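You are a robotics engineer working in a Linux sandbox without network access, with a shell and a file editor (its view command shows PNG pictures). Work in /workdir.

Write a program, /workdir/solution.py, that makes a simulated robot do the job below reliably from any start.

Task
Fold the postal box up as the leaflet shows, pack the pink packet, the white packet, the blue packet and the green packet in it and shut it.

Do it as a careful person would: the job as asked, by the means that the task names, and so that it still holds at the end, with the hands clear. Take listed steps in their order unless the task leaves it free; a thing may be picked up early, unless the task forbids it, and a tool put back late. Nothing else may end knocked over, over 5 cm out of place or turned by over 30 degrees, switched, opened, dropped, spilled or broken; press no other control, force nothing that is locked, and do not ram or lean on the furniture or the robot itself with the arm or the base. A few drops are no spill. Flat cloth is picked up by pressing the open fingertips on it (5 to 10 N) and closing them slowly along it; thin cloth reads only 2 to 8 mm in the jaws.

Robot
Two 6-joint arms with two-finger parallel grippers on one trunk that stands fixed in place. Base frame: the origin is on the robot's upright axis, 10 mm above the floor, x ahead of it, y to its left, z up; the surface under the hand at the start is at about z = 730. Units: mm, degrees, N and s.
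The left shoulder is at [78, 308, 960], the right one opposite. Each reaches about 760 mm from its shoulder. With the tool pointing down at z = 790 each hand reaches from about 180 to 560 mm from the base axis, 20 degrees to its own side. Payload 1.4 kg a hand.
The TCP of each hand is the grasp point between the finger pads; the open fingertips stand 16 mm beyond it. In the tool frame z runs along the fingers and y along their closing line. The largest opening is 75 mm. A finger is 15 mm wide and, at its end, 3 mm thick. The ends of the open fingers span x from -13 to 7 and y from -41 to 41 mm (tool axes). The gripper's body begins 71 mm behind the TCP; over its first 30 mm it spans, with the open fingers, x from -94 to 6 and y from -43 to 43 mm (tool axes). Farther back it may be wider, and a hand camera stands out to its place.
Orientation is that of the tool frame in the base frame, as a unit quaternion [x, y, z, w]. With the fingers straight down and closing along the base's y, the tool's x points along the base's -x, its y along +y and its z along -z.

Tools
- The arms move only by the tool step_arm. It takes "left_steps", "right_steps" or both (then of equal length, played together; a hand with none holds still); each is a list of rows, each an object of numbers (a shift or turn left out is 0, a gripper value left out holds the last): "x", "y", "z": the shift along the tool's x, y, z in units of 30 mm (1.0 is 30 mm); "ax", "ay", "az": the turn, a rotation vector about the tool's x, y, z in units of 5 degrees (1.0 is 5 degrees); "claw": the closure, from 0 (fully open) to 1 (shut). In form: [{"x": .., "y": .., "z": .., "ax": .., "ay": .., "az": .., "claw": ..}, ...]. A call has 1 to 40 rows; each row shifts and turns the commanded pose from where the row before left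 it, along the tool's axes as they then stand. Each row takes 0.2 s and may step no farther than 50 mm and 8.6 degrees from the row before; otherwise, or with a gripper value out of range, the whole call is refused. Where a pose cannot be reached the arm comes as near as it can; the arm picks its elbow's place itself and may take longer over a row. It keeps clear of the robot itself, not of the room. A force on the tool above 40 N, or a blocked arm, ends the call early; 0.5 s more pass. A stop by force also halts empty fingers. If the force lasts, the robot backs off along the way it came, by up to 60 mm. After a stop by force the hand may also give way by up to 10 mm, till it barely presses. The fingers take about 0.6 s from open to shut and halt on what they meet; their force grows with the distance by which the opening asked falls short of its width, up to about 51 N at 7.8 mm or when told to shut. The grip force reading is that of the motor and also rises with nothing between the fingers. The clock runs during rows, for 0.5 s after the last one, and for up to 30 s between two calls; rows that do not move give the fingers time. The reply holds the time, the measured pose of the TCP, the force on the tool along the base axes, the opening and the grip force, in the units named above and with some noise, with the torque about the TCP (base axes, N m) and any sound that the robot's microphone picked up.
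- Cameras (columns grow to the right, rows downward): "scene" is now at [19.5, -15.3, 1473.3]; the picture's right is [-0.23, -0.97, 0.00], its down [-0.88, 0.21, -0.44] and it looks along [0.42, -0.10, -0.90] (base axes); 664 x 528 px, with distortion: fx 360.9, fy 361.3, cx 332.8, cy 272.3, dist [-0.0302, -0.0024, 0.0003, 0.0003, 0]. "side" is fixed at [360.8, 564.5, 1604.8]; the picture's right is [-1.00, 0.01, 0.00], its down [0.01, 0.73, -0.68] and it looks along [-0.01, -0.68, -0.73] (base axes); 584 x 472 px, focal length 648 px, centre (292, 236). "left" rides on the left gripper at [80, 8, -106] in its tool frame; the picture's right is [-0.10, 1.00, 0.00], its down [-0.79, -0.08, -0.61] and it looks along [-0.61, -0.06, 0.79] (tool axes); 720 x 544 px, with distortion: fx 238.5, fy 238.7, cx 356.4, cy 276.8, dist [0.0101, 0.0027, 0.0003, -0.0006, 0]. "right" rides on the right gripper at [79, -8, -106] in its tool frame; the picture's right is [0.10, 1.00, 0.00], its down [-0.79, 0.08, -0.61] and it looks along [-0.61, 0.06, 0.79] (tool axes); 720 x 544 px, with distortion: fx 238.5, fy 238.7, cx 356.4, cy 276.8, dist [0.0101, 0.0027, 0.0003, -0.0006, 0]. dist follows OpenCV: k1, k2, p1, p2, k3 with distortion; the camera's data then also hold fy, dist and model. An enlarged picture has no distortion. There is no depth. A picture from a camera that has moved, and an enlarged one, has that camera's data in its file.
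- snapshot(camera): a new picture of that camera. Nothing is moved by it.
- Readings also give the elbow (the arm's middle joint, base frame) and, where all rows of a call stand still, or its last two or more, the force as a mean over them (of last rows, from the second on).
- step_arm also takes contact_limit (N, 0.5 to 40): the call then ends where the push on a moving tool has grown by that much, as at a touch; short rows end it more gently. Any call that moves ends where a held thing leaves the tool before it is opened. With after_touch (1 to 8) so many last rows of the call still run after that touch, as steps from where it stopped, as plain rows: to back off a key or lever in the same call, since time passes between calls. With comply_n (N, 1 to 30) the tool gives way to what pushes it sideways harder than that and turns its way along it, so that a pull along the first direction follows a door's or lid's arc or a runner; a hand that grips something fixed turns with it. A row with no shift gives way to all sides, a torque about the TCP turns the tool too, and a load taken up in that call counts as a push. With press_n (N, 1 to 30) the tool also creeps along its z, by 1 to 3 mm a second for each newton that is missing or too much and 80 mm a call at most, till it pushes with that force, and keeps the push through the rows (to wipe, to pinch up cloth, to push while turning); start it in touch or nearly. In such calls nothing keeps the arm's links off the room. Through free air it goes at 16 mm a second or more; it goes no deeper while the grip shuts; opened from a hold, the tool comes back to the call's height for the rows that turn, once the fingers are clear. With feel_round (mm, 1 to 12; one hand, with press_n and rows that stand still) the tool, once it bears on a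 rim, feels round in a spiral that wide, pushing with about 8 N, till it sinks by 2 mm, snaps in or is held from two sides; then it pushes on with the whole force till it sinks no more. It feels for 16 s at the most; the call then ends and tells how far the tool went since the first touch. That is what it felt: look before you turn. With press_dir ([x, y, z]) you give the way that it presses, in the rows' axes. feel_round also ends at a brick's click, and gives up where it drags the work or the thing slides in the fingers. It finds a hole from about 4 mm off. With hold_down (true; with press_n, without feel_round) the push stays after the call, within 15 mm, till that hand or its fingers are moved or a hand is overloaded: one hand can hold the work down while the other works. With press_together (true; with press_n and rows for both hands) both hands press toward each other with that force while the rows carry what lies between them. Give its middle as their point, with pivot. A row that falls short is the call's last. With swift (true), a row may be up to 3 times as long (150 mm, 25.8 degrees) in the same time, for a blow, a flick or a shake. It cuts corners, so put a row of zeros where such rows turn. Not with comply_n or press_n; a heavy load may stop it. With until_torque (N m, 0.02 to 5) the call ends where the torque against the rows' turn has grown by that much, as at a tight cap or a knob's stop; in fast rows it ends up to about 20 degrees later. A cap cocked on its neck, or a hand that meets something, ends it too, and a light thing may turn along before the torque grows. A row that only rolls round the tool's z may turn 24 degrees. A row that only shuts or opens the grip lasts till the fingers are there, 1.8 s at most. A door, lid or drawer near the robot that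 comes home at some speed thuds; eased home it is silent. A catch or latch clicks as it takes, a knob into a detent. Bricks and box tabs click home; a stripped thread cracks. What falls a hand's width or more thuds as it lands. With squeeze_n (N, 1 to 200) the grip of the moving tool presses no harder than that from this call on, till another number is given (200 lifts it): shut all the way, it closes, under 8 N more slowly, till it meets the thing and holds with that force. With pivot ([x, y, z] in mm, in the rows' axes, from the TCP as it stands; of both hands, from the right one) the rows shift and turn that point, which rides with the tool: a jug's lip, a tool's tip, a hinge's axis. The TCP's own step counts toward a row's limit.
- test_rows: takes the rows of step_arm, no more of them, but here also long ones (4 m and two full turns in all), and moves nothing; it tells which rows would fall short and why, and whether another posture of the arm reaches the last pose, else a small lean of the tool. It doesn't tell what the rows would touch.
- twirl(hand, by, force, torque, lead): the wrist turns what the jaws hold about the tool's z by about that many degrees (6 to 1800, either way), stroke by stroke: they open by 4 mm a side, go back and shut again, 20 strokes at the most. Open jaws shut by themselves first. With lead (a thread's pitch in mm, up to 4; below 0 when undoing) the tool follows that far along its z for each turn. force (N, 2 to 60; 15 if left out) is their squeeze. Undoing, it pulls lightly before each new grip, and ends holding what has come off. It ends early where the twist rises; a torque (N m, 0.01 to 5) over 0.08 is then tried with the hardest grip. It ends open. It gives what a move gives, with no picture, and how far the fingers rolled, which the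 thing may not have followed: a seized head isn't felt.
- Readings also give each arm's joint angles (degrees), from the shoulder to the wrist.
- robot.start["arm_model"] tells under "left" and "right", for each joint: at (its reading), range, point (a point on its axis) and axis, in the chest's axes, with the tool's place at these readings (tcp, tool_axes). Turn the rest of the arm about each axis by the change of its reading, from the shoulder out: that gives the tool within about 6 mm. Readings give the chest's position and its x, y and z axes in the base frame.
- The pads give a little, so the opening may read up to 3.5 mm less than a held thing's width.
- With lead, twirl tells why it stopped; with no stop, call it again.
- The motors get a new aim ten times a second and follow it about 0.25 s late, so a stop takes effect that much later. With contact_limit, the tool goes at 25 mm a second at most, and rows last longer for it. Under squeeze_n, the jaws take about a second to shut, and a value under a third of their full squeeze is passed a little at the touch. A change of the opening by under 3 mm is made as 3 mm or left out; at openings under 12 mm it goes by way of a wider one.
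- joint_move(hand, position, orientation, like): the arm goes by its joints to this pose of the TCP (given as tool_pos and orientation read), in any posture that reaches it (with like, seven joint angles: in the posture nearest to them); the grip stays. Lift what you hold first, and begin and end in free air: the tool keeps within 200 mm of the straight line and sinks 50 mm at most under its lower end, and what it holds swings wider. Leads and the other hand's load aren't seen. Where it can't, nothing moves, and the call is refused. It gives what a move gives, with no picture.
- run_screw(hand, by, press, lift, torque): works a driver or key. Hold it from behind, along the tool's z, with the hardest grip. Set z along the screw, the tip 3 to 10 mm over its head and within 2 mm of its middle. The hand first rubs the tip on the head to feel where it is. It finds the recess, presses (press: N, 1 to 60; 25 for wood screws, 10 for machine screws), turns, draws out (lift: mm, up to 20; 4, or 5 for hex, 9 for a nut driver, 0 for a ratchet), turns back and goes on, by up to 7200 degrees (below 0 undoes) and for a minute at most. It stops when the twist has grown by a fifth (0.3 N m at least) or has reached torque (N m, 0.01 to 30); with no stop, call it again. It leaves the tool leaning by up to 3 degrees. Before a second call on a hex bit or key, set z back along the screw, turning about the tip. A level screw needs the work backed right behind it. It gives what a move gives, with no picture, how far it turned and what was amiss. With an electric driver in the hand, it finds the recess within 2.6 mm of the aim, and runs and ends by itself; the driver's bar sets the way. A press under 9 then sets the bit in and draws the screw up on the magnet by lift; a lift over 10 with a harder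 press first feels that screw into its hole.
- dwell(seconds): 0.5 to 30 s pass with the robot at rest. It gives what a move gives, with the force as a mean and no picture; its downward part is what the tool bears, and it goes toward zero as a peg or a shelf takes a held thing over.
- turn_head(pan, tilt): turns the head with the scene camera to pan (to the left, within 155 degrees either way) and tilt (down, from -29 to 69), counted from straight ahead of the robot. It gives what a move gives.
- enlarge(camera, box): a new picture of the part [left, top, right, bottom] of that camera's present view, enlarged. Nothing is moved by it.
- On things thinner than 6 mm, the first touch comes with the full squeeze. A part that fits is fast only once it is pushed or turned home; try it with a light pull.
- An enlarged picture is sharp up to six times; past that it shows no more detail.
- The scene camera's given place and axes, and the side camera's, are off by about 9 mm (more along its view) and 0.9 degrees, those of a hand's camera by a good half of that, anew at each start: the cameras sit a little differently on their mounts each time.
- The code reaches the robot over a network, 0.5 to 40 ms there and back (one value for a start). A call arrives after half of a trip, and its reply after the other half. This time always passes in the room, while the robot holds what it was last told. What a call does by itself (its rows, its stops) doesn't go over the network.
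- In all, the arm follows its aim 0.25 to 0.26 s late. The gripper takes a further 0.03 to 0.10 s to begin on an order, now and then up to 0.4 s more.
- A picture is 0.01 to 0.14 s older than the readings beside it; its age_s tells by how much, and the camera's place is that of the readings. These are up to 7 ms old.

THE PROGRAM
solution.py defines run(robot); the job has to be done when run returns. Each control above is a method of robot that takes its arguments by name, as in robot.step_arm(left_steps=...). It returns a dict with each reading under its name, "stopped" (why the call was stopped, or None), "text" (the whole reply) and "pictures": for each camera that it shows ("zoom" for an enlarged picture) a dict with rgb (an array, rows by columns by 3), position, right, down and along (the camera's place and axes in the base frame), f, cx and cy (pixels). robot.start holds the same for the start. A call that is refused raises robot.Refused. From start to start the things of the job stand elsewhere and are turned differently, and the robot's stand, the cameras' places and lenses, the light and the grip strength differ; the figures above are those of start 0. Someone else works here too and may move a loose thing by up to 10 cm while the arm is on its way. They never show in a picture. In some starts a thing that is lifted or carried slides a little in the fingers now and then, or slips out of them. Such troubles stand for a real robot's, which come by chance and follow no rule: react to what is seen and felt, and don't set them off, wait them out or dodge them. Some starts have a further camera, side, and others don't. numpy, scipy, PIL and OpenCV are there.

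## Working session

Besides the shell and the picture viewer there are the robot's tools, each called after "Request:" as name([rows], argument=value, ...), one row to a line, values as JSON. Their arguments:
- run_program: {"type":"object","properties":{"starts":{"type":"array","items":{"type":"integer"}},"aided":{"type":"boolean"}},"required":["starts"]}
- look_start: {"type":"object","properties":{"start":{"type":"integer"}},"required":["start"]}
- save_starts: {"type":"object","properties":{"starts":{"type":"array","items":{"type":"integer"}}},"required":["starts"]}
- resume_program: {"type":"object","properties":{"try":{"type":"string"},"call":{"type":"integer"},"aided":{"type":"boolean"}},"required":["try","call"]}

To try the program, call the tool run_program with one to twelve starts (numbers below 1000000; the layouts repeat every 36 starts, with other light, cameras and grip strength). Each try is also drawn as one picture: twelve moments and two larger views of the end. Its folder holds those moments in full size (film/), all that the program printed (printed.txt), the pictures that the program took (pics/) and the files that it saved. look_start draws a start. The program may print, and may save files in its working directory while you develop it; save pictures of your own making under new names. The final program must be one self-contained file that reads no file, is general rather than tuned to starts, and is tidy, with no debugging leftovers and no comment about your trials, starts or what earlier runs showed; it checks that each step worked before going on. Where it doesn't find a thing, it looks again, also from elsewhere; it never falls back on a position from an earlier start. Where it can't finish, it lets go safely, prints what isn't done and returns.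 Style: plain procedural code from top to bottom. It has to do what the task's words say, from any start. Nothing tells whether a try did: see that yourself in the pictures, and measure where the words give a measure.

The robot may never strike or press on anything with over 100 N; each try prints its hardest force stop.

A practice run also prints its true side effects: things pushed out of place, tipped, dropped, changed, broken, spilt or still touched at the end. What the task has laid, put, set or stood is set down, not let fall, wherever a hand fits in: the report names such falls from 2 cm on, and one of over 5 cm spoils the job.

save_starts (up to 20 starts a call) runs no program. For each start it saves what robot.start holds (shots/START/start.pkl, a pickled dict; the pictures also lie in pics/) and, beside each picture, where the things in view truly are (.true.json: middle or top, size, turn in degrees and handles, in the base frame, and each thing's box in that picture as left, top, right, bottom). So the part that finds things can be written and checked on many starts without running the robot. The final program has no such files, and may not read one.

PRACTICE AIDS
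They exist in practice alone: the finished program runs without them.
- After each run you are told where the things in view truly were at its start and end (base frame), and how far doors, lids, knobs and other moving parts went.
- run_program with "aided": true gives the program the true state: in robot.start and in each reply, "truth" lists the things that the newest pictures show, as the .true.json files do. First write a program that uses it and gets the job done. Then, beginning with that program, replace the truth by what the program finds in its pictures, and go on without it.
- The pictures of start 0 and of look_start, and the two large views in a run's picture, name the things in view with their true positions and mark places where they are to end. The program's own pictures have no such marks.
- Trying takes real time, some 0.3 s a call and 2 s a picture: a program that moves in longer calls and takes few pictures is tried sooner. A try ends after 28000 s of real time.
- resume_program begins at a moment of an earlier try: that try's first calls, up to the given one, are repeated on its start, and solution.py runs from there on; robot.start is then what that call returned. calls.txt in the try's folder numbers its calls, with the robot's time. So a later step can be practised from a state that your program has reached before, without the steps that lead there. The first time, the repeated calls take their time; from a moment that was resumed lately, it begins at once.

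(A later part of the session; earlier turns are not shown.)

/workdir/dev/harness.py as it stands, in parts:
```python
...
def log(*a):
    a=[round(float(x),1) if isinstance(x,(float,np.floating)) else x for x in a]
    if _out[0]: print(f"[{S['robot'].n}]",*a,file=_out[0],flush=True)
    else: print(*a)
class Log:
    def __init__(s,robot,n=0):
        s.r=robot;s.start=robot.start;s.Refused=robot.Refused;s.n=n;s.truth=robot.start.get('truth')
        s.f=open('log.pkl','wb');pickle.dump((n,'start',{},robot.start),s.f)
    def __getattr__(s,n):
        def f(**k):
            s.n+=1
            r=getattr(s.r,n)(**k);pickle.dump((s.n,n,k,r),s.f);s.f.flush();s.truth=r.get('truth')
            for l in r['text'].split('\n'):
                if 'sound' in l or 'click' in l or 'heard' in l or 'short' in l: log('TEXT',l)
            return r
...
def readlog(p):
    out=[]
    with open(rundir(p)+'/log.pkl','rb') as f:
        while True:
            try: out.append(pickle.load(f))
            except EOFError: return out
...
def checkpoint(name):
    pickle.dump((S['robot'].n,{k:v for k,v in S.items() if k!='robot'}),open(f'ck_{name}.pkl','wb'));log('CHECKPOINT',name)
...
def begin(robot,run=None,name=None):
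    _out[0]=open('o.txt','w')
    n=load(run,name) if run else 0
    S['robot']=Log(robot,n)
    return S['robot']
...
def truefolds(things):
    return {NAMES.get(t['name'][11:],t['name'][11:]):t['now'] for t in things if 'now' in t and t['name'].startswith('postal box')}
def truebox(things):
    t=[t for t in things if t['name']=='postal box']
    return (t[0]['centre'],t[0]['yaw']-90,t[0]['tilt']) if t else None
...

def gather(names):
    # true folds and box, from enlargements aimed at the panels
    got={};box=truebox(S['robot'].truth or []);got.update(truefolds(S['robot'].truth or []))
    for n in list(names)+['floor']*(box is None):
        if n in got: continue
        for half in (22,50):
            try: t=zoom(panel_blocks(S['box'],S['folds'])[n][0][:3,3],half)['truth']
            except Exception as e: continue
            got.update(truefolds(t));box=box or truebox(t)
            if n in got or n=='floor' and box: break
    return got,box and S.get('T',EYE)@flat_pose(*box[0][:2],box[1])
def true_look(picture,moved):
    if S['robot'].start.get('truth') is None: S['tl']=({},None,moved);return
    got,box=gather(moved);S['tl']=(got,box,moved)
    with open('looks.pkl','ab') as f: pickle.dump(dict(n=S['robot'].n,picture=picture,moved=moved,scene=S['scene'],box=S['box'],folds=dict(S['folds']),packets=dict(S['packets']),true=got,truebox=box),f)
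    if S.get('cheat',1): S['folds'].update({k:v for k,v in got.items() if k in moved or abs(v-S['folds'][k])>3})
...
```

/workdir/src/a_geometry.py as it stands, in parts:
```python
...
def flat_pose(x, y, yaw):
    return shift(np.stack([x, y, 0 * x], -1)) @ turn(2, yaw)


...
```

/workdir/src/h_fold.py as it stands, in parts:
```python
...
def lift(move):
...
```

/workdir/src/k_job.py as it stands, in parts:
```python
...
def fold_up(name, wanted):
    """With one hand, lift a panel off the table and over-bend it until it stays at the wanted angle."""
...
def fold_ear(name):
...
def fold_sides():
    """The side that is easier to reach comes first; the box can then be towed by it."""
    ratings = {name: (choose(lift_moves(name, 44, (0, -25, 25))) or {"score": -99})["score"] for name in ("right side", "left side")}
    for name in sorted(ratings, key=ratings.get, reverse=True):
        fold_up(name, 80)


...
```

```bash
cd /workdir; cat src/h_fold.py
```

```text
# ---------------------------------------------------------------- folding

def pointing(heading, lean=0.0):
    """Fingers down, camera toward heading, leaning by lean within the fingers' own plane (positive:
    the camera rises). The lower corner of the fingertips lies at the origin."""
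    return turn(2, heading) @ turn(1, -lean) @ turn(0, 180) @ shift(np.interp(lean, (-4, 4), (-6, 4)), 0, 0)


def floor_holds(places, press=16.0, folds=None):
    """Ways to hold the box down with the shut fingertips on flat card."""
    holds = []
    for hand, (x, y), heading, lean, roll in product(SIDE, places, range(0, 360, 30), (-40, -20, 0, 20), (-35, -18, 0, 18, 35)):
        tip = shift(x, y, CARD) @ turn(2, heading) @ turn(0, roll) @ pointing(0, lean)
        holds.append(make_move(hand, [shift(0, 0, 65) @ tip, shift(0, 0, 8) @ tip, tip, tip], 0,
                               ("table", "floor", "back", "lid"), np.hypot(lean + 10, roll) * press / 60,
                               [(0, 0, 0)] * 3 + [(0, 0, -press)], folds=folds))
    return holds


def stop_holds(end, folds):
    """Ways to set the shut fingertips against the front (end = 1) or back (-1) wall, from outside."""
    holds = []
    for hand, y, lie in product(SIDE, (0, -25, 25), LIES):
        if end * lie[0, 2] < -0.4:
            edges = carry(lie, FINGER_EDGES)
            off = -(end * edges[edges[:, 2] < 14, 0]).min()
            tip = shift(end * (93.1 + off), y, 36) @ lie
            holds.append(make_move(hand, [shift(45 * end, 0, 45) @ tip, shift(12 * end, 0, 0) @ tip, tip, tip], 0, LID,
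                                   off + abs(y) / 4, [(0, 0, 0)] * 3 + [(-0.4 * end, 0, 0)], folds=folds, lead=0.0))
    return holds


def take_hold(hold):
    begin_move(hold)
    return go_through(hold, 1, 1, 12) and go_through(hold, 2, 2, 2.5) and go_through(hold, 3, 3)


def leave_hold(hold):
    slide(hold["hand"], tip_pose(hold["hand"]))
    slide(hold["hand"], S["box"] @ hold["tips"][0], 10)


def wall_grips(names, places=(0, -45, 45), leans=(-35, -20, -5, 10), out=22):
    """(name, fingertip pose, cost) for each way to take one of those standing panels from above."""
    return [(name, crease_frame(name) @ shift(along, out, 3.4 * (name == "front")) @ turn(0, -90)
             @ pointing(heading, lean), abs(lean + 5) / 4 + abs(along) / 15)
            for name, along, heading, lean in product(names, places, (0, 180), leans)]


def tow_moves(names, way):
    """Take a standing panel and lead the box through the poses of way (counted from where it is)."""
    boxes = np.array([EYE, EYE, *way, way[-1]])
    lifts = shift(np.outer([55, *[0] * (len(boxes) - 2), 55], (0, 0, 1)))
    return [make_move(hand, lifts @ boxes @ grip, 36, FRONT + (name,), cost, boxes=boxes)
            for hand, (name, grip, cost) in product(SIDE, wall_grips(names))]


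def tow(move):
    hand, last = move["hand"], len(move["tips"]) - 1
    park(OTHER[hand])
    begin_move(move)
    if go_through(move, 1, 1, 8):
        set_jaws(hand, 0, squeeze_n=25)
        go_through(move, 2, last - 1, 5, jaws=0)
    set_jaws(hand, 36, squeeze_n=200)
    slide(hand, shift(0, 0, 55) @ tip_pose(hand))
    S["box"] = S["box"] @ move["boxes"][-1]


def panel_length(name):
    return carry(inv(CREASES[name]), np.c_[PANELS[name][3], np.zeros(len(PANELS[name][3]))])[:, 1].max()


def span_moves(name, inside, rows, press, places):
    """Moves in which one fingertip bears on the flat card, inside mm from a crease, and the other finger works
    the panel from outside. A row: roll of the hand about that fingertip, opening, and the panel's angle."""
    rolls, widths, angles = np.array([rows[0]] * 3 + rows + [rows[-1]], float).T
    crease = crease_frame(name, {name: 0})
    lifts = shift(np.outer([60, 7, *[0] * len(rows), 5, 55], (0, 0, 1)))
    spans = lifts @ turn(0, rolls) @ shift(np.outer(widths / 2, (0, 1, 0)))
    forces = [(0, 0, 0)] * 3 + [(0, 0, -press)] * (len(rows) - 1) + [(0, 0, 0)] * 2
    moves = []
    for hand, along, heading, lean in product(SIDE, places, (0, 180), (-30, -18, -8, -1, 16, 30)):
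        bearing, lie = crease @ shift(along, -inside, CARD / 2), pointing(heading, lean)
        moves.append(make_move(hand, bearing @ spans @ lie, widths, ("table", PANELS[name][0], name, "front"),
                               abs(lean) / 4 + abs(along) / 15, forces, finger=0.8 * np.cos(np.radians(heading)),
                               folds={name: angles}, bearing=bearing, lie=lie, rolls=rolls))
    return moves


def lift_moves(name, roll, places):
    """Close the jaws on the edge of a panel that lies low, and roll the hand inward."""
    start, length = S["folds"][name], panel_length(name)
    across = length * np.cos(np.radians(start))
    # The inner wall is held at its very crease, or the narrow strip behind it would bend first.
    inside = 61 - across if start > 10 else 0.5 if name == "inner" else 12
    span = inside + across
    rows = [(-2, 75, start), (-2, span, start), (roll / 2, span - 5, start + 0.8 * roll), (roll, across, start + 12 + roll),
            (0, span + 8, start + 20)]
    return span_moves(name, inside, rows, 25 if start < 15 else 20, places)


def nip_moves(name, end, places):
    """Nip a standing panel down toward the card that it hangs on."""
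    start, length = S["folds"][name], panel_length(name)
    inside, out = min(length + 9, 64 - length * np.cos(np.radians(start))), 0.62 * length
    angles = np.linspace(start, min(end, np.interp(inside - length, (-12, 0, 6), (120, 150, 180))), 10)
    edge, tip = ((r - 1.5j) * np.exp(1j * np.radians(angles)) + inside - 1.5j for r in (length, out))
    rolls = np.radians(np.clip(np.degrees(np.angle(tip)), -2, np.clip(0.8 * (angles - 55), -2, 36)))
    widths = np.maximum((tip * np.exp(-1j * rolls)).real, (edge * np.exp(-1j * rolls)).real)
    rows = list(zip(np.degrees(rolls), widths, angles))
    rest = max(start, 0.6 * (angles[-1] - 13))
    return span_moves(name, inside, [(rows[0][0], 75, start)] + rows + [(25, 40, rest + 30), (15, 70, rest)], 17, places)


def land(move):
    """Set the fingertips down on their place and press. Where they come down amiss, do it again."""
    hand, goal = move["hand"], S["box"] @ move["tips"][2]
    begin_move(move)
    move["offset"] = np.zeros(3)
    for _ in range(4):
        slide(hand, shift(move["offset"] + (0, 0, 10)) @ goal, 12)
        slide(hand, shift(move["offset"] - (0, 0, 4)) @ goal, 2.5)
        miss = (tip_pose(hand) - goal)[:3, 3] * (1, 1, 0)
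        log("land", S["box"][:3, :3].T @ (tip_pose(hand) - goal)[:3, 3])
        if norm(miss) < 4 and (abs(miss @ goal[:3, 1]) < 1.3 or "inner" not in move["folds"]):
            break
        move["offset"] -= 0.7 * miss
    forces = np.outer((0.1, 0.25, 0.45, 0.7, 1), S["box"][:3, :3] @ move["forces"][3])
    return follow(hand, [tip_joints(hand, shift(move["offset"]) @ goal)] * 5, forces,
                  (0, move.get("finger", 0) * move["widths"][3] / 2, 0))


def span_to(move, roll, width, inward=0.0, share=1.0, rows=3, **options):
    """Roll the hand about its bearing fingertip, and shift it to suit that opening."""
    hand, bearing = move["hand"], shift(move["offset"]) @ S["box"] @ move["bearing"]
    goal = tip_joints(hand, bearing @ turn(0, roll) @ shift(0, width / 2, 0) @ move["lie"])
    load = np.r_[bearing[:3, :3] @ (0, -inward, move["forces"][3][2]), 0, share * np.sign(move["finger"]) * width / 2, 0]
    loads, move["load"] = np.linspace(move.get("load", load), load, rows + 1)[1:], load
    ok = np.isfinite(goal).all() and follow(hand, np.linspace(S["want"][hand], goal, rows + 1)[1:], loads[:, :3], loads[:, 3:], **options)
    spantrace(move, roll, width)
    return ok


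def leave_span(move):
    """Let the panel spring back while the fingertip still bears on the card, then rise."""
    hand = move["hand"]
    span_to(move, move["rolls"][-1], move["widths"][-1], rows=8, jaws=(S["width"][hand], move["widths"][-1]), squeeze_n=200)
    follow(hand, np.linspace(aimed_joints(hand), S["q"][hand], 4)[1:])
    slide(hand, S["box"] @ move["tips"][-2:], 8)


def lift(move):
    hand, press = move["hand"], -move["forces"][3][2]
    log("lift", hand, move["score"])
    park(*SIDE)
    if land(move):
        span_to(move, -2, move["widths"][4], 1, 0.75, 5, jaws=(75, move["widths"][4] - 6), squeeze_n=press)
        span_to(move, -2, S["width"][hand], 0.3 * press, 0.9, 5, jaws=25)
        for roll in (1, 6, *np.linspace(15, move["rolls"].max(), 4)):
            inward, share = 0.3 * press - roll / 15, min(1 + roll / 60, 1.2)
            if S["width"][hand] < 28 or not span_to(move, roll, S["width"][hand], inward, share, 5, jaws=25):
                break
    leave_span(move)


def nip(move):
    hand = move["hand"]
    log("nip", hand, move["score"])
    park(*SIDE)
    if land(move):
        for roll, width in zip(move["rolls"][4:-3], move["widths"][4:-3]):
            if not span_to(move, roll, width, 3, np.interp(width, (25, 40), (0, 0.8)), jaws=(S["width"][hand], width - 1), squeeze_n=20):
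                break
    leave_span(move)


def list_finger_edges():
    """Points along the four long edges of the shut fingers."""
    depth = np.r_[0:30:1.5, 30:71:4]
    half = np.interp(depth, (0, 28, 70), (2, 6, 24))
    back = np.interp(depth, (0, 48, 60, 68), (-5, -48, -65, -92))
    return np.vstack([np.c_[x + 0 * depth, y, -depth] for x in (7, back) for y in (half, -half)])


FINGER_EDGES = list_finger_edges()
LIES = np.array([turn(2, toward) @ turn(1, tilt) @ turn(2, spin - toward) @ turn(0, 180)
                 for tilt, every in ((0, 360), (18, 60), (35, 30), (50, 30), (65, 30))
                 for toward in range(0, 360, every) for spin in range(0, 360, 30)])


def crease_moment(name, degrees):
    """Rough moment (N mm) with which a crease resists being bent on to that angle."""
    length = np.ptp(carry(inv(CREASES[name]), np.c_[PANELS[name][3], np.zeros(len(PANELS[name][3]))])[:, 0])
    rest = S["folds"][name]
    return 1.14 * length * np.clip((degrees - rest) / (19 + 0.52 * rest), 0, 1)


def push_moves(name, folds, pushes, spots, shares=(0,), touch=()):
    """Push on a panel's outer face with the shut fingertips while the folds go through the given angles.
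    A spot is counted along and out from the crease; the hand turns by a share of what the panel turns."""
    frames = crease_frame(name, folds)
    count = len(frames)
    corners = carry(inv(CREASES[name]), np.c_[PANELS[name][3], np.zeros(len(PANELS[name][3]))])
    low, high = corners.min(0), corners.max(0)
    forces = np.vstack([np.zeros((2, 3)), np.reshape(pushes, (-1, 1)) * frames[:, :3, 2], np.zeros((2, 3))])
    padded = {key: np.r_[angles[0], angles[0], angles, angles[-1], angles[-1]] for key, angles in folds.items()}
    moves = []
    for share, (along, out) in product(shares, spots):
        spins = [motion(np.r_[0, 0, 0, share * unmotion(frame @ inv(frames[count // 2]))[3:]]) for frame in frames]
        lies = np.array(spins) @ LIES[:, None]
        lies = lies[lies[:, :, 2, 2].max(1) < 0]
        x, y, z = np.moveaxis(np.swapaxes(frames[:, :3, :3], 1, 2) @ lies[..., :3, :3] @ FINGER_EDGES.T, -2, 0)
        out = np.reshape(out, (-1, 1))
        over = (x + along > low[0]) & (x + along < high[0]) & (y + out > low[1]) & (y + out < high[1])
        off = np.where(over, z, 0).max(-1)
        tips = shift((frames @ (along, 0, -CARD / 2, 1))[:, :3] + out * frames[:, :3, 1] - off[..., None] * frames[:, :3, 2]) @ lies
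        backward = unit(-frames[0, :3, 2] * (1, 1, frames[0, 2, 2] < 0) - 0.5 * tips[:, 0, :3, 2] * (1, 1, 0))
        before = shift((12 + 14 * max(frames[0, 2, 2], 0)) * backward) @ tips[:, 0]
        after = shift(-15 * frames[-1, :3, 2]) @ tips[:, -1] @ shift(0, 0, -10)
        tips = np.concatenate([np.stack([shift(0, 0, 25) @ before @ shift(0, 0, -25), before], 1), tips,
                               np.stack([after, shift(0, 0, 30) @ after @ shift(0, 0, -25)], 1)], 1)
        sunk = np.maximum(1.5 - (tips[..., 2, :3] @ FINGER_EDGES.T).min(-1) - tips[..., 2, 3], 0)
        tips[..., 2, 3] += sunk
        across = norm(np.cross(tips[..., :3, 2], forces), axis=-1).max(1)
        costs = 1.5 * off.max(1) + 2 * across + 3 * sunk.max(1) + abs(along - spots[0][0]) / 15
        moves += [make_move(hand, tip, 0, ("table", name, *touch), cost, forces, folds=padded)
                  for tip, cost, worst in zip(tips, costs, off.max(1)) if worst < 18 for hand in SIDE]
    return moves


def bear_through(move, first, last, jaws=None, floating=(), until=bool):
    """Play poses one at a time, adding to the aims what the joints were held back by."""
    hand, hold = move["hand"], move.get("hold")
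    lead, braced, misses = np.zeros(6), np.zeros(3), [0]
    jaws = np.broadcast_to(move["widths"] if jaws is None else jaws, len(move["tips"]))
    aims = S["aim"]
    for i in list(range(first, last + 1)) + [last]:
        brace = -0.6 * move["forces"][i] * (1, 1, 0)
        if hold:
            place = S["want"][hold["hand"]]
            yielded = "lead" in hold and norm((tip_pose(hold["hand"]) - tip_pose(hold["hand"], place))[:3, 3]) > 2.5
            if yielded:
                hold["lead"] = np.clip(hold["lead"] + 0.8 * (place - S["q"][hold["hand"]]), -MOST_LEAD, MOST_LEAD)
            if yielded or aims is not S["aim"] or norm(brace - braced) > 0.6 + 0.05 * norm(hold["forces"][-1]):
                braced, aims = brace, S["aim"]
                follow(hold["hand"], [place], S["box"][:3, :3] @ (hold["forces"][-1] + brace), lead=hold.get("lead", 0.0))
        path = tip_joints(hand, S["box"] @ move["tips"][i:i + 1])
        if not follow(hand, path, S["box"][:3, :3] @ move["forces"][i], lead=lead, jaws=jaws[i]):
            return False
        if i in floating:
            rise = tip_pose(hand)[2, 3] - move["tips"][i][2, 3]
            path = tip_joints(hand, shift(0, 0, rise) @ S["box"] @ move["tips"][i:i + 1])
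        lead = np.clip(lead + 0.8 * (path[0] - S["q"][hand]), -MOST_LEAD, MOST_LEAD)
        trace(move, i)
        misses.append(norm((tip_pose(hand) - tip_pose(hand, path[0]))[:3, 3]))
        if min(misses[-2:]) > 13 or until():
            return until()
    return True


def push(move):
    log("push", move["hand"], move["score"])
    take_hold(move["hold"])
    begin_move(move)
    last = len(move["tips"]) - 3
    done = go_through(move, 1, 1, 10) and bear_through(move, 2, last)
    go_through(move, last + 1, last + 2, 6)
    leave_hold(move["hold"])
    return done


FRONT = ("table", "front", "top", "inner", "left front ear", "right front ear")


def front_moves(rows):
    """Moves across the front wall. A row: x, z and tilt of the hand, opening, push along x and z, three folds."""
    x, z, tilt, width, fx, fz, front, top, inner = np.array(rows, float).T
    spans = shift(np.c_[x, 0 * x, z]) @ turn(1, tilt)
    return [make_move(hand, shift(0, along, 0) @ spans @ pointing(heading, lean), width, FRONT,
                      abs(lean) / 3 + abs(along) / 5, np.c_[fx, 0 * x, fz],
                      folds={"front": front, "top": top, "inner": inner})
            for hand, along, heading, lean in product(SIDE, (0, -22, 22), (90, -90), (-25, -12, 0, 12, 25))]


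def on_inner_wall(front, top, inner, out):
    return carry(crease_frame("inner", {"front": front, "top": top, "inner": inner}), (0, out, -CARD / 2))[[0, 2]]


def moved(row, x, z):
    return (row[0] + x, row[1] + z, row[2], row[3], 0, 0, *row[6:])


def raise_moves():
    """Grip the standing inner wall and draw the front wall up by it."""
    now = [S["folds"][name] for name in ("front", "top", "inner")]
    edge, root = on_inner_wall(*now, 46.2), on_inner_wall(*now, -5)
    rows = [((edge[0] + root[0]) / 2, z, 0, 40, 0, 0, *now) for z in (edge[1] + 35, root[1] + 20)]
    for front in np.linspace(now[0], 70, 6):
        top, inner, a = 60 - 0.35 * front, 30 - 0.35 * front, np.radians(front)
        pull = 6 * (front > now[0])
        rows.append((*on_inner_wall(front, top, inner, 14) - (1.5, 0), -0.3 * front, 3,
                     -pull * np.sin(a), pull * np.cos(a), front, top, inner))
    return front_moves(rows + [(125, 56, -5, 3, 0, 0, 45, 40, 10), (122, 115, 0, 45, 0, 0, 38, 50, 20)])


def raise_front(move):
    hand = move["hand"]
    log("raise", hand, move["score"])
    take_hold(move["hold"])
    begin_move(move)
    if go_through(move, 1, 1, 6) and go_through(move, 2, 2, 2):
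        set_jaws(hand, 0)
        bear_through(move, 3, 7, jaws=0)
        go_through(move, 8, 8, jaws=0)
    set_jaws(hand, 45)
    go_through(move, 9, 9, 8)
    leave_hold(move["hold"])


def span_row(outer, tilt, width, *rest):
    """A row of front_moves from the place of the outer fingertip."""
    a = np.radians(tilt)
    return (outer[0] - width / 2 * np.cos(a), outer[1] + width / 2 * np.sin(a), tilt, width, *rest)


def roll_moves():
    """The outer finger stands the front wall up and stays there; the other rolls the inner wall down."""
    now = [S["folds"][name] for name in ("front", "top", "inner")]
    rows = [span_row((93.1 + 48 * np.cos(np.radians(front)), 28), 0, 75, -push, 0, front, *now[1:])
            for front, push in zip(np.linspace(now[0], 82, 4), (0, 2, 3.5, 4.5))]
    rows += [span_row((96, 30), tilt, width, -7, 0, 84, *now[1:]) for tilt, width in ((20, 75), (40, 75), (44, 48))]
    for *folds, out, height, fx, fz in ((86, 32, 68, 28, 30, -5, -1), (88, 32, 88, 28, 30, -3, -4),
                                        (89, 35, 105, 28, 30, -2, -4)):
        outer = (93.1 + height * np.cos(np.radians(folds[0])), height)
        x, z = on_inner_wall(*folds, out) - outer
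        rows.append(span_row(outer, np.degrees(np.arctan2(z, -x)), np.hypot(x, z), fx, fz, *folds))
    for tilt, width, fx, fz, top, inner in ((35, 24, -4, -5, 41, 98), (35, 21, -3, -12, 45, 102), (30, 18, -2, -16, 52, 103),
                                            (22, 14, -1, -18, 58, 107), (12, 11, 0, -18, 64, 110), (2, 10, 0, -18, 70, 110),
                                            (-5, 10, 0, -18, 76, 104), (-11, 10, 0, -18, 82, 98), (-17, 10, 0, -18, 88, 92)):
        rows.append(span_row((93.1, 28), tilt, width, fx, fz, 90, top, inner))
    rows = [moved(rows[0], 10, 55), moved(rows[0], 10, 0)] + rows
    return front_moves(rows + [(88, 20, 0, 32, 0, 0, 90, 90, 90), (88, 110, 0, 32, 0, 0, 90, 90, 90)])


def roll_front(move):
    hand, last = move["hand"], len(move["tips"]) - 3
    log("roll", hand, move["score"])
    take_hold(move["hold"])
    begin_move(move)
    S["clicks"] = 0
    if go_through(move, 1, 1, 10):
        jaws = np.where(move["widths"] < 15, 0, move["widths"])
        bear_through(move, 2, last, jaws, floating=range(12, last + 1), until=lambda: S["clicks"] > 1)
    slide(hand, tip_pose(hand))
    set_jaws(hand, max(S["width"][hand], 32))
    slide(hand, S["box"] @ move["tips"][-1], 8)
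    leave_hold(move["hold"])


def hoist_moves(end):
    """Grip the standing flap and swing the lid with the back wall off the table, keeping both taut."""
    back, lid, flap = (S["folds"][name] for name in ("back", "lid", "flap"))
    backs = np.r_[back, np.linspace(back, end, 6), [0.35 * end] * 2]
    lids = np.maximum(lid, (0, 0, 5, 8, 10, 10, 10, 0, 0))
    moves = []
    for share in (0.6, 0.4, 0.25):
        flaps = np.r_[(flap - (1 - share) * (backs - back + lids - lid))[:-2], [flap + 4] * 2]
        folds = {"back": backs, "lid": lids, "flap": flaps}
        carried = crease_frame("flap", folds) @ inv(crease_frame("flap"))
        pulls = turn(1, backs + lids)[:, :3, :3] @ (-3.5, 0, 1.8) * np.c_[[0, 0, 0.6, 1, 1, 1, 1, 0, 0]]
        for hand, (_, grip, cost) in product(SIDE, wall_grips(["flap"], (0, -30, 30), (-20, -5, 10, 25), 20)):
            tips = carried @ grip
            tips[[0, -1]] = tips[[0, -1]] @ shift(0, 0, -45)
            moves.append(make_move(hand, tips, 36, ("flap",), cost + 40 * (0.6 - share), pulls, folds=folds, name=share))
    return moves


def hoist(move):
    hand = move["hand"]
    park(*SIDE)
    take_hold(move["hold"])
    begin_move(move)
    if go_through(move, 1, 1, 6):
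        set_jaws(hand, 0, squeeze_n=20)
        bear_through(move, 2, 6, jaws=0)
        go_through(move, 7, 7, 8, jaws=0)
    set_jaws(hand, 36)
    go_through(move, 8, 8, 8)
    leave_hold(move["hold"])


LID = ("table", "lid", "flap", "back", "front", "top", "inner")


def swing_moves():
    """Push the lid up from behind and on until it hangs over the box."""
    back, lid = S["folds"]["back"], S["folds"]["lid"]
    folds = {"back": np.r_[np.linspace(back, 90, 7), [90] * 7], "lid": np.r_[lid, [max(lid, 12)] * 6, np.linspace(20, 62, 7)]}
    outs = np.interp(folds["back"] + folds["lid"], (75, 125), (155, 90))
    return push_moves("lid", folds, np.r_[0, 240 / outs[1:]], [(0, outs), (-25, outs), (25, outs)], (0, 0.2), ("flap",))


def tuck_moves():
    """One fingertip of the open hand holds the lid down while the other bends the flap in behind the front wall.
    A step: the lid's angle, that other fingertip's place along and under the lid, and the push on the lid."""
    steps = [(50, 205, 24, 0), (61, 205, 24, 0), (68, 205, 24, 1.6), (68, 188, 24, 1.6), (68, 180, 24, 1.6), (68, 173, 24, 1.6),
             (69, 167, 24, 1.6), (73, 167, 24, 2), (77, 167, 23, 2), (80.5, 168, 21, 2), (82, 178, 17, 3), (84, 190, 6, 4),
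             (87, 200, -3, 5), (90, 210, -6, 7), (90, 210, -6, 14), (90, 210, -6, 0), (60, 210, -6, 0)]
    lid, along, under, down = np.array(steps).T
    flap = np.maximum(np.degrees(np.arctan2(under, along - 174.4)), S["folds"]["flap"])
    frames = crease_frame("lid", {"back": 90, "lid": lid})
    slope = np.arcsin((under + CARD / 2) / 74)
    middles = (frames @ np.c_[0 * lid, along - 37 * np.cos(slope), under - 37 * np.sin(slope), 1 + 0 * lid][..., None])[:, :3, 0]
    spans = shift(middles) @ turn(1, np.degrees(slope) - 90 + np.r_[68, 68, lid[2:-1], 90])
    forces = frames[:, :3, 2] * down[:, None] - frames[:, :3, 1] * (crease_moment("flap", flap) / 27 * (lid < 81))[:, None]
    return [make_move(hand, shift(0, side, 0) @ spans @ pointing(heading, lean), 75, LID, abs(lean) / 3 + abs(side) / 5, forces,
                      folds={"back": 90 + 0 * lid, "lid": np.r_[62, 62, lid[2:-1], 90], "flap": flap})
            for hand, side, heading, lean in product(SIDE, (0, -25, 25), (90, -90), (-25, -12, 0, 12, 25))]
```

```bash
cd /workdir; cat > dev/t1.py <<'E'
exec(open('/workdir/dev/harness.py').read())
L=readlog((66,25))
k=0
for n,c,kw,r in L:
    if c in('enlarge','snapshot') and n>77:
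        t=r.get('truth') or []
        print(n,c,kw,[(x['name'][11:] if x['name'].startswith('postal') else x['name'],x.get('now')) for x in t][:20]);k+=1
        if k>5:break
for n,c,kw,r in L[85:90]:
    t=r.get('truth') or []
    print(n,c,list(r['pictures']),[(x['name'][11:],x.get('now')) for x in t])
E
python3 dev/t1.py
```

```text
95 enlarge {'camera': 'scene', 'box': [237, 202, 489, 402]} [('', None), ('packet', None), ('inside', None), ('packet', None), ('packet', None), ('packet', None), ('plywood divider', None), ('plywood divider', None), ('lid flap', 0.0), ('plywood divider', None), ('left lid wing', 0.0), ('plywood divider', None), ('divider holder', None), ('lid', -0.0)]
96 enlarge {'camera': 'scene', 'box': [334, 228, 378, 262]} [('', None), ('packet', None), ('inside', None), ('packet', None), ('packet', None), ('packet', None), ('plywood divider', None), ('plywood divider', None), ('lid flap', 0.0), ('plywood divider', None), ('left lid wing', 0.0), ('plywood divider', None), ('divider holder', None), ('lid', -0.0)]
97 enlarge {'camera': 'scene', 'box': [306, 206, 406, 284]} [('', None), ('packet', None), ('inside', None), ('packet', None), ('packet', None), ('packet', None), ('plywood divider', None), ('plywood divider', None), ('lid flap', 0.0), ('plywood divider', None), ('left lid wing', 0.0), ('plywood divider', None), ('divider holder', None), ('lid', -0.0)]
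117 enlarge {'camera': 'scene', 'box': [236, 204, 488, 404]} [('', None), ('packet', None), ('inside', None), ('packet', None), ('packet', None), ('packet', None), ('plywood divider', None), ('plywood divider', None), ('lid flap', 0.0), ('plywood divider', None), ('plywood divider', None), ('left lid wing', 0.0), ('divider holder', None), ('lid', -0.0)]
118 enlarge {'camera': 'scene', 'box': [332, 229, 376, 263]} [('', None), ('packet', None), ('inside', None), ('packet', None), ('packet', None), ('packet', None), ('plywood divider', None), ('plywood divider', None), ('lid flap', 0.0), ('plywood divider', None), ('plywood divider', None), ('left lid wing', 0.0), ('divider holder', None), ('lid', -0.0)]
119 enlarge {'camera': 'scene', 'box': [304, 207, 404, 285]} [('', None), ('packet', None), ('inside', None), ('packet', None), ('packet', None), ('packet', None), ('plywood divider', None), ('plywood divider', None), ('lid flap', 0.0), ('plywood divider', None), ('plywood divider', None), ('left lid wing', 0.0), ('divider holder', None), ('lid', -0.0)]
85 step_arm [] [('', None), ('', None), ('inside', None), ('', None), ('', None), ('', None), ('left side', 4.0), ('left back ear', 0.0), ('left front ear', -0.0), ('back wall', 0.0), ('front wall', 0.1), ('left lid wing', 0.0), ('wall top', -0.0), ('leaflet', None), ('inner wall', -0.0), ('lid', -0.0)]
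86 step_arm [] [('', None), ('', None), ('inside', None), ('', None), ('', None), ('', None), ('left side', 8.8), ('left back ear', 0.0), ('left front ear', -0.0), ('back wall', 0.0), ('front wall', 0.1), ('left lid wing', 0.0), ('wall top', -0.0), ('leaflet', None), ('inner wall', -0.0), ('lid', -0.0)]
87 step_arm [] [('', None), ('', None), ('inside', None), ('', None), ('', None), ('', None), ('left side', 17.3), ('left back ear', 0.0), ('left front ear', -0.0), ('back wall', 0.0), ('front wall', 0.1), ('left lid wing', 0.0), ('wall top', -0.0), ('inner wall', -0.0), ('leaflet', None), ('lid', -0.0)]
88 step_arm [] [('', None), ('', None), ('inside', None), ('', None), ('', None), ('', None), ('left side', 27.0), ('left back ear', 0.0), ('left front ear', -0.0), ('back wall', 0.0), ('front wall', 0.1), ('wall top', -0.0), ('left lid wing', 0.0), ('inner wall', -0.0), ('leaflet', None), ('lid', -0.0)]
89 step_arm [] [('', None), ('', None), ('inside', None), ('', None), ('', None), ('', None), ('left side', 36.7), ('left back ear', 0.0), ('left front ear', -0.0), ('back wall', 0.0), ('front wall', 0.1), ('wall top', -0.0), ('left lid wing', 0.0), ('inner wall', -0.0), ('lid', -0.0), ('leaflet', None)]
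```

```bash
cd /workdir; python3 - <<'E'
import re
p='dev/harness.py';s=open(p).read()
s=s.replace("s.truth=robot.start.get('truth')\n","s.truth=robot.start.get('truth');s.folds={};s.box=None\n",1)
s=s.replace("s.truth=r.get('truth')\n","s.truth=r.get('truth')\n            s.folds.update(truefolds(s.truth or []));s.box=truebox(s.truth or []) or s.box\n",1)
a=s.index("def gather(names):");b=s.index("def true_look")
s=s[:a]+'''def gather(names):
    box=S['robot'].box
    return dict(S['robot'].folds),box and S.get('T',EYE)@flat_pose(*box[0][:2],box[1])
'''+s[b:]
open(p,'w').write(s)
p='src/k_job.py';s=open(p).read()
s=s.replace('''            lift(move)
''','''            lift(move)
            S["folds"][name] = 0.75 * now + 18
''').replace('''            nip(move)
        S["folds"][name] = springs''','''            nip(move)
            S["folds"][name] = springs''')
open(p,'w').write(s)
E
cat > solution.py <<'E'
exec(open('/workdir/dev/harness.py').read())
def run(robot):
    robot=begin(robot,66,'cal')
    try:
        fold_sides();checkpoint('sides')
        for n in ('left front ear','right front ear','left back ear','right back ear'): fold_ear(n)
        checkpoint('ears');S['tries']=2;S['watch']=('top',)
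        fold_up("inner", 62);checkpoint('inner')
    except GiveUp as e: log('GIVEUP',e)
E
cat dev/dry.py; cat dev/o; cat dev/steps.py
```

```text
# dry run of solution.py against a kinematic stand-in (no physics, no pictures)
import os,sys,time
src=open('/workdir/solution.py').read()
os.makedirs('/tmp/dry',exist_ok=True);os.chdir('/tmp/dry')
exec(src)
class Fake:
    Refused=RuntimeError
    start={'truth':[]}
    def __init__(s): s.p=None;s.sq=200
    def rep(s):
        if s.p is None: s.p={h:foot(h)@arm_frames(h,S['q'][h])[-1] for h in SIDE};s.w=dict(S['width'])
        r={'stopped':None,'text':'','truth':[],'pictures':{}}
        for h in SIDE:
            q=arm_joints(h,inv(foot(h))@s.p[h]);assert np.isfinite(q).all(),'unreachable'
            r.update({h+'_tool_pos':s.p[h][:3,3],h+'_orientation':Rotation.from_matrix(s.p[h][:3,:3]).as_quat(),h+'_joint angles':np.insert(q,2,0),h+'_width':s.w[h],h+'_finger_force':0,h+'_ft_force':np.zeros(3)})
        return r
    def step_arm(s,**k):
        s.rep()
        for h in SIDE:
            rows=k.get(h+'_steps') or []
            assert len(rows)<=40
            for r in rows:
                if 'squeeze_n' in k: s.sq=k['squeeze_n']
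                if 'claw' in r: s.w[h]=max(75*(1-r['claw']),42 if s.sq==6 else 2.3)
            if rows: s.p[h]=foot(h)@arm_frames(h,S['want'][h])[-1]
        return s.rep()
    def __getattr__(s,n): return lambda **k:s.rep()
def look(*a): park(*SIDE)
def look_at_packets(): park(*SIDE)
def calibrate(h): return True
def gather(n): return {},None
def survey(robot):
    run,start=eval(os.environ.get('FROM','65,24'));load((run,start),'cal')
    map_table(S['scene_picture'],colour_maps(S['scene_picture']))
t=time.time()
try: run(Fake())
finally: print(open('o.txt').read()[-int(sys.argv[1]) if len(sys.argv)>1 else -1500:],'dry time',round(time.time()-t,1))
#!/bin/bash
d=$(ls -dv /workdir/runs/* | tail -1); echo $d; grep -v -e "TEXT.*out of reach" -e "land " $d/o.txt | sed 's/front 90 top 7. inner 10.//; s/RS 89 RFE 90//; s/LS 89 LFE 90//; s/(the readings.*//; s/; the commanded.*//' | cut -c1-${1:-135}
def steplist():
    F=S['folds']=dict.fromkeys(CREASES,0.)
    for n in ('right side','left side'):
        yield 'lift '+n,lift_moves(n,44,(0,-35,35)),None
        F[n]=45;yield 'nip '+n,nip_moves(n,146,(0,-35,35)),None
        F[n]=80
    for n in ('left front ear','right front ear','left back ear','right back ear'):
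        a=np.linspace(0,160,10)
        yield n,push_moves(n,{n:a},crease_moment(n,a)/36,[(0,36)],(0,.5)),floor_holds([(x,y) for x in (-170,-50,50,120) for y in (-40,40)],12)
        F[n]=84
    yield 'lift inner',lift_moves('inner',44,(0,-25,25)),None
    F['inner']=64;F['top']=10
    H=floor_holds([(x,y) for x in (-55,-25) for y in (-40,0,40)],20)
    yield 'raise',raise_moves(),H
    F.update(front=38,top=30);S['plan']=((35,24,-4,-5,40),(25,15,-3,-22,70),(0,10,0,-20,90),(-12,10,0,-20,90))
    yield 'roll',roll_moves(),H
    F.update({'front':90,'top':78,'inner':102,'left side':89,'right side':89});F.update({k:90 for k in F if 'front ear' in k})
    for n in ('right wing','left wing','flap'):
        yield 'lift '+n,lift_moves(n,44,(0,-25,25)),None
        F[n]=45;yield 'nip '+n,nip_moves(n,172,(0,-25,25)),None
        F[n]=57 if n=='flap' else 90
    yield 'hoist',hoist_moves(42),floor_holds([(x,y) for x in (0,30) for y in (-30,0,30)],14)
    F['back']=13
    f={'back':np.r_[np.linspace(13,90,8),90],'lid':np.r_[0,[8]*7,15]}
    yield 'up',push_moves('lid',f,np.r_[0,[1.5]*8],[(0,155),(-40,155),(40,155)],(0,.3),('flap',)),floor_holds([(x,y) for x in (20,45) for y in (-30,0,30)],14,{'back':90,'lid':18})
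    F['back']=27
    yield 'swing',swing_moves(),stop_holds(1,{'back':90,'lid':62})
    F.update(back=90,lid=62)
    yield 'tuck',tuck_moves(),stop_holds(-1,{'back':90,'lid':70})
```

Request:
resume_program(try="066_start25", call=77, aided=true)

```text
start 25: the program ran to its end; ended at 597 s after 254 calls; force stops 0; side effects: none; picture: runs/067_start25/film.png
truly, at the start (base frame, mm): postal box middle [399.0, -1.0, 736.0], turned 151.0 degrees; packet middle [579.0, 335.0, 748.0], turned -2.0 degrees; postal box inside top [398.0, -2.0, 738.0], turned 151.0 degrees; packet middle [517.0, 255.0, 744.0], turned 3.0 degrees; packet middle [587.0, 162.0, 745.0], turned -153.0 degrees; packet middle [694.0, 255.0, 749.0], turned -61.0 degrees; postal box back wall middle [344.0, -103.0, 736.0], turned to -0.0 degrees (shut 90.0, open 0.0); postal box right back ear middle [229.0, -40.0, 736.0], turned to 0.0 degrees (shut 90.0, open 0.0); postal box lid middle [291.0, -200.0, 736.0], turned to 0.0 degrees (shut 90.0, open 0.0); postal box right side middle [284.0, 61.0, 736.0], turned to 0.0 degrees (shut 90.0, open 0.0); postal box right lid wing middle [183.0, -145.0, 736.0], turned to 0.0 degrees (shut 90.0, open 0.0); postal box left back ear middle [459.0, -164.0, 736.0], turned to 0.0 degrees (shut 90.0, open 0.0); postal box left side middle [514.0, -63.0, 736.0], turned to 0.0 degrees (shut 90.0, open 0.0); postal box right front ear middle [340.0, 165.0, 736.0], turned to -0.0 degrees (shut 90.0, open 0.0); postal box left lid wing middle [395.0, -260.0, 736.0], turned to 0.0 degrees (shut 90.0, open 0.0); postal box front wall middle [454.0, 101.0, 736.0], turned to -0.0 degrees (shut 90.0, open 0.0)
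truly, at the end (base frame, mm): postal box middle [398.0, 0.0, 736.0], turned 151.0 degrees; packet middle [579.0, 335.0, 748.0], turned -2.0 degrees; postal box inside top [397.0, -2.0, 738.0], turned 151.0 degrees; packet middle [517.0, 255.0, 744.0], turned 3.0 degrees; packet middle [587.0, 162.0, 745.0], turned -153.0 degrees; packet middle [694.0, 255.0, 749.0], turned -61.0 degrees; plywood divider middle [93.0, -647.0, 793.0], turned -127.0 degrees; plywood divider middle [71.0, -677.0, 793.0], turned -127.0 degrees; postal box lid flap middle [236.0, -291.0, 736.0], turned to 0.0 degrees (shut 90.0, open 0.0); plywood divider middle [48.0, -708.0, 793.0], turned -127.0 degrees; postal box left lid wing middle [392.0, -260.0, 736.0], turned to 0.0 degrees (shut 90.0, open 0.0); plywood divider middle [25.0, -738.0, 793.0], turned -127.0 degrees; divider holder middle [48.0, -708.0, 747.0], turned -127.0 degrees; postal box lid middle [288.0, -198.0, 736.0], turned to -0.0 degrees (shut 90.0, open 0.0)
truly, parts that move: postal box back wall turns from 90 (shut) to 0 (open) degrees: -0 at the start, -0 to 0.1 on the way, 0 at the end; postal box right back ear turns from 90 (shut) to 0 (open) degrees: 0 at the start, 0 to 0.1 on the way, 0 at the end; postal box lid turns from 90 (shut) to 0 (open) degrees: 0 at the start, -0.1 to 0 on the way, -0 at the end; postal box right side turns from 90 (shut) to 0 (open) degrees: 0 at the start, 0 to 133.9 on the way, 72.8 at the end; postal box right lid wing turns from 90 (shut) to 0 (open) degrees: 0 at the start, 0 to 0 on the way, 0 at the end; postal box left back ear turns from 90 (shut) to 0 (open) degrees: 0 at the start, -7.4 to 0 on the way, -0.1 at the end; postal box left side turns from 90 (shut) to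 0 (open) degrees: 0 at the start, 0 to 138.3 on the way, 77.3 at the end; postal box right front ear turns from 90 (shut) to 0 (open) degrees: -0 at the start, -0 to 0.1 on the way, -0 at the end
```

```bash
cd /workdir; dev/o 170 | grep -v land
```

```text
/workdir/runs/067_start25
[77] lift right 56.3
[95] look [386.   5.  61.] err [-0.1 -0.1 -0. ] 0.88 0.84 LS 19/19
[95] lift right 56.3
[113] look [377.  10.  61.] err [ 0.3 -0.1 -0.7] 0.85 0.83 LS 31/31
[113] nip right 56.3
[133] look [378.  10.  61.] err [ 0.   0.1 -0.7] 0.87 0.83 LS 58/58
[133] nip right 58.1
[153] look [378.  10.  61.] err [ 0.2 -0.2 -0.8] 0.87 0.83 LS 66/66
[153] nip left 59.8
[173] look [378.  10.  61.] err [ 0.2 -0.3 -0.8] 0.86 0.83 LS 75/75
[173] nip left 59.8
[193] look [376.  11.  62.] err [ 0.4 -0.1 -0.4] 0.87 0.83 LS 78/78
[193] lift right 28.7
[207] look [386.   3.  60.] err [ 0.1 -0.4 -0.5] 0.89 0.84 RS -0/-0
[207] lift right 41.5
[223] look [387.   3.  61.] err [ 0.1 -0.2 -0.5] 0.89 0.84 RS 4/4
[223] lift right 41.3
[241] look [390.   2.  60.] err [-0.3 -0.  -0.7] 0.89 0.84 RS 16/16
[241] lift right 45.7
[259] look [391.   1.  60.] err [-0.3 -0.  -0.8] 0.88 0.84 RS 30/30
[259] lift right 50.3
[271] look [390.   2.  60.] err [ 0.3  0.3 -0.8] 0.89 0.83 RS 35/35
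[271] nip right 59.8
[291] look [388.   3.  60.] err [-0.2  0.1 -0.6] 0.89 0.78 RS 57/57
[291] nip right 58.1
[311] look [388.   4.  60.] err [ 0.7 -0.3 -0.6] 0.90 0.77 RS 66/66
[311] nip right 58.1
[331] look [387.   5.  61.] err [-0.3  1.4 -0.5] 0.90 0.74 RS 73/73
[331] GIVEUP the right side does not stay up
```

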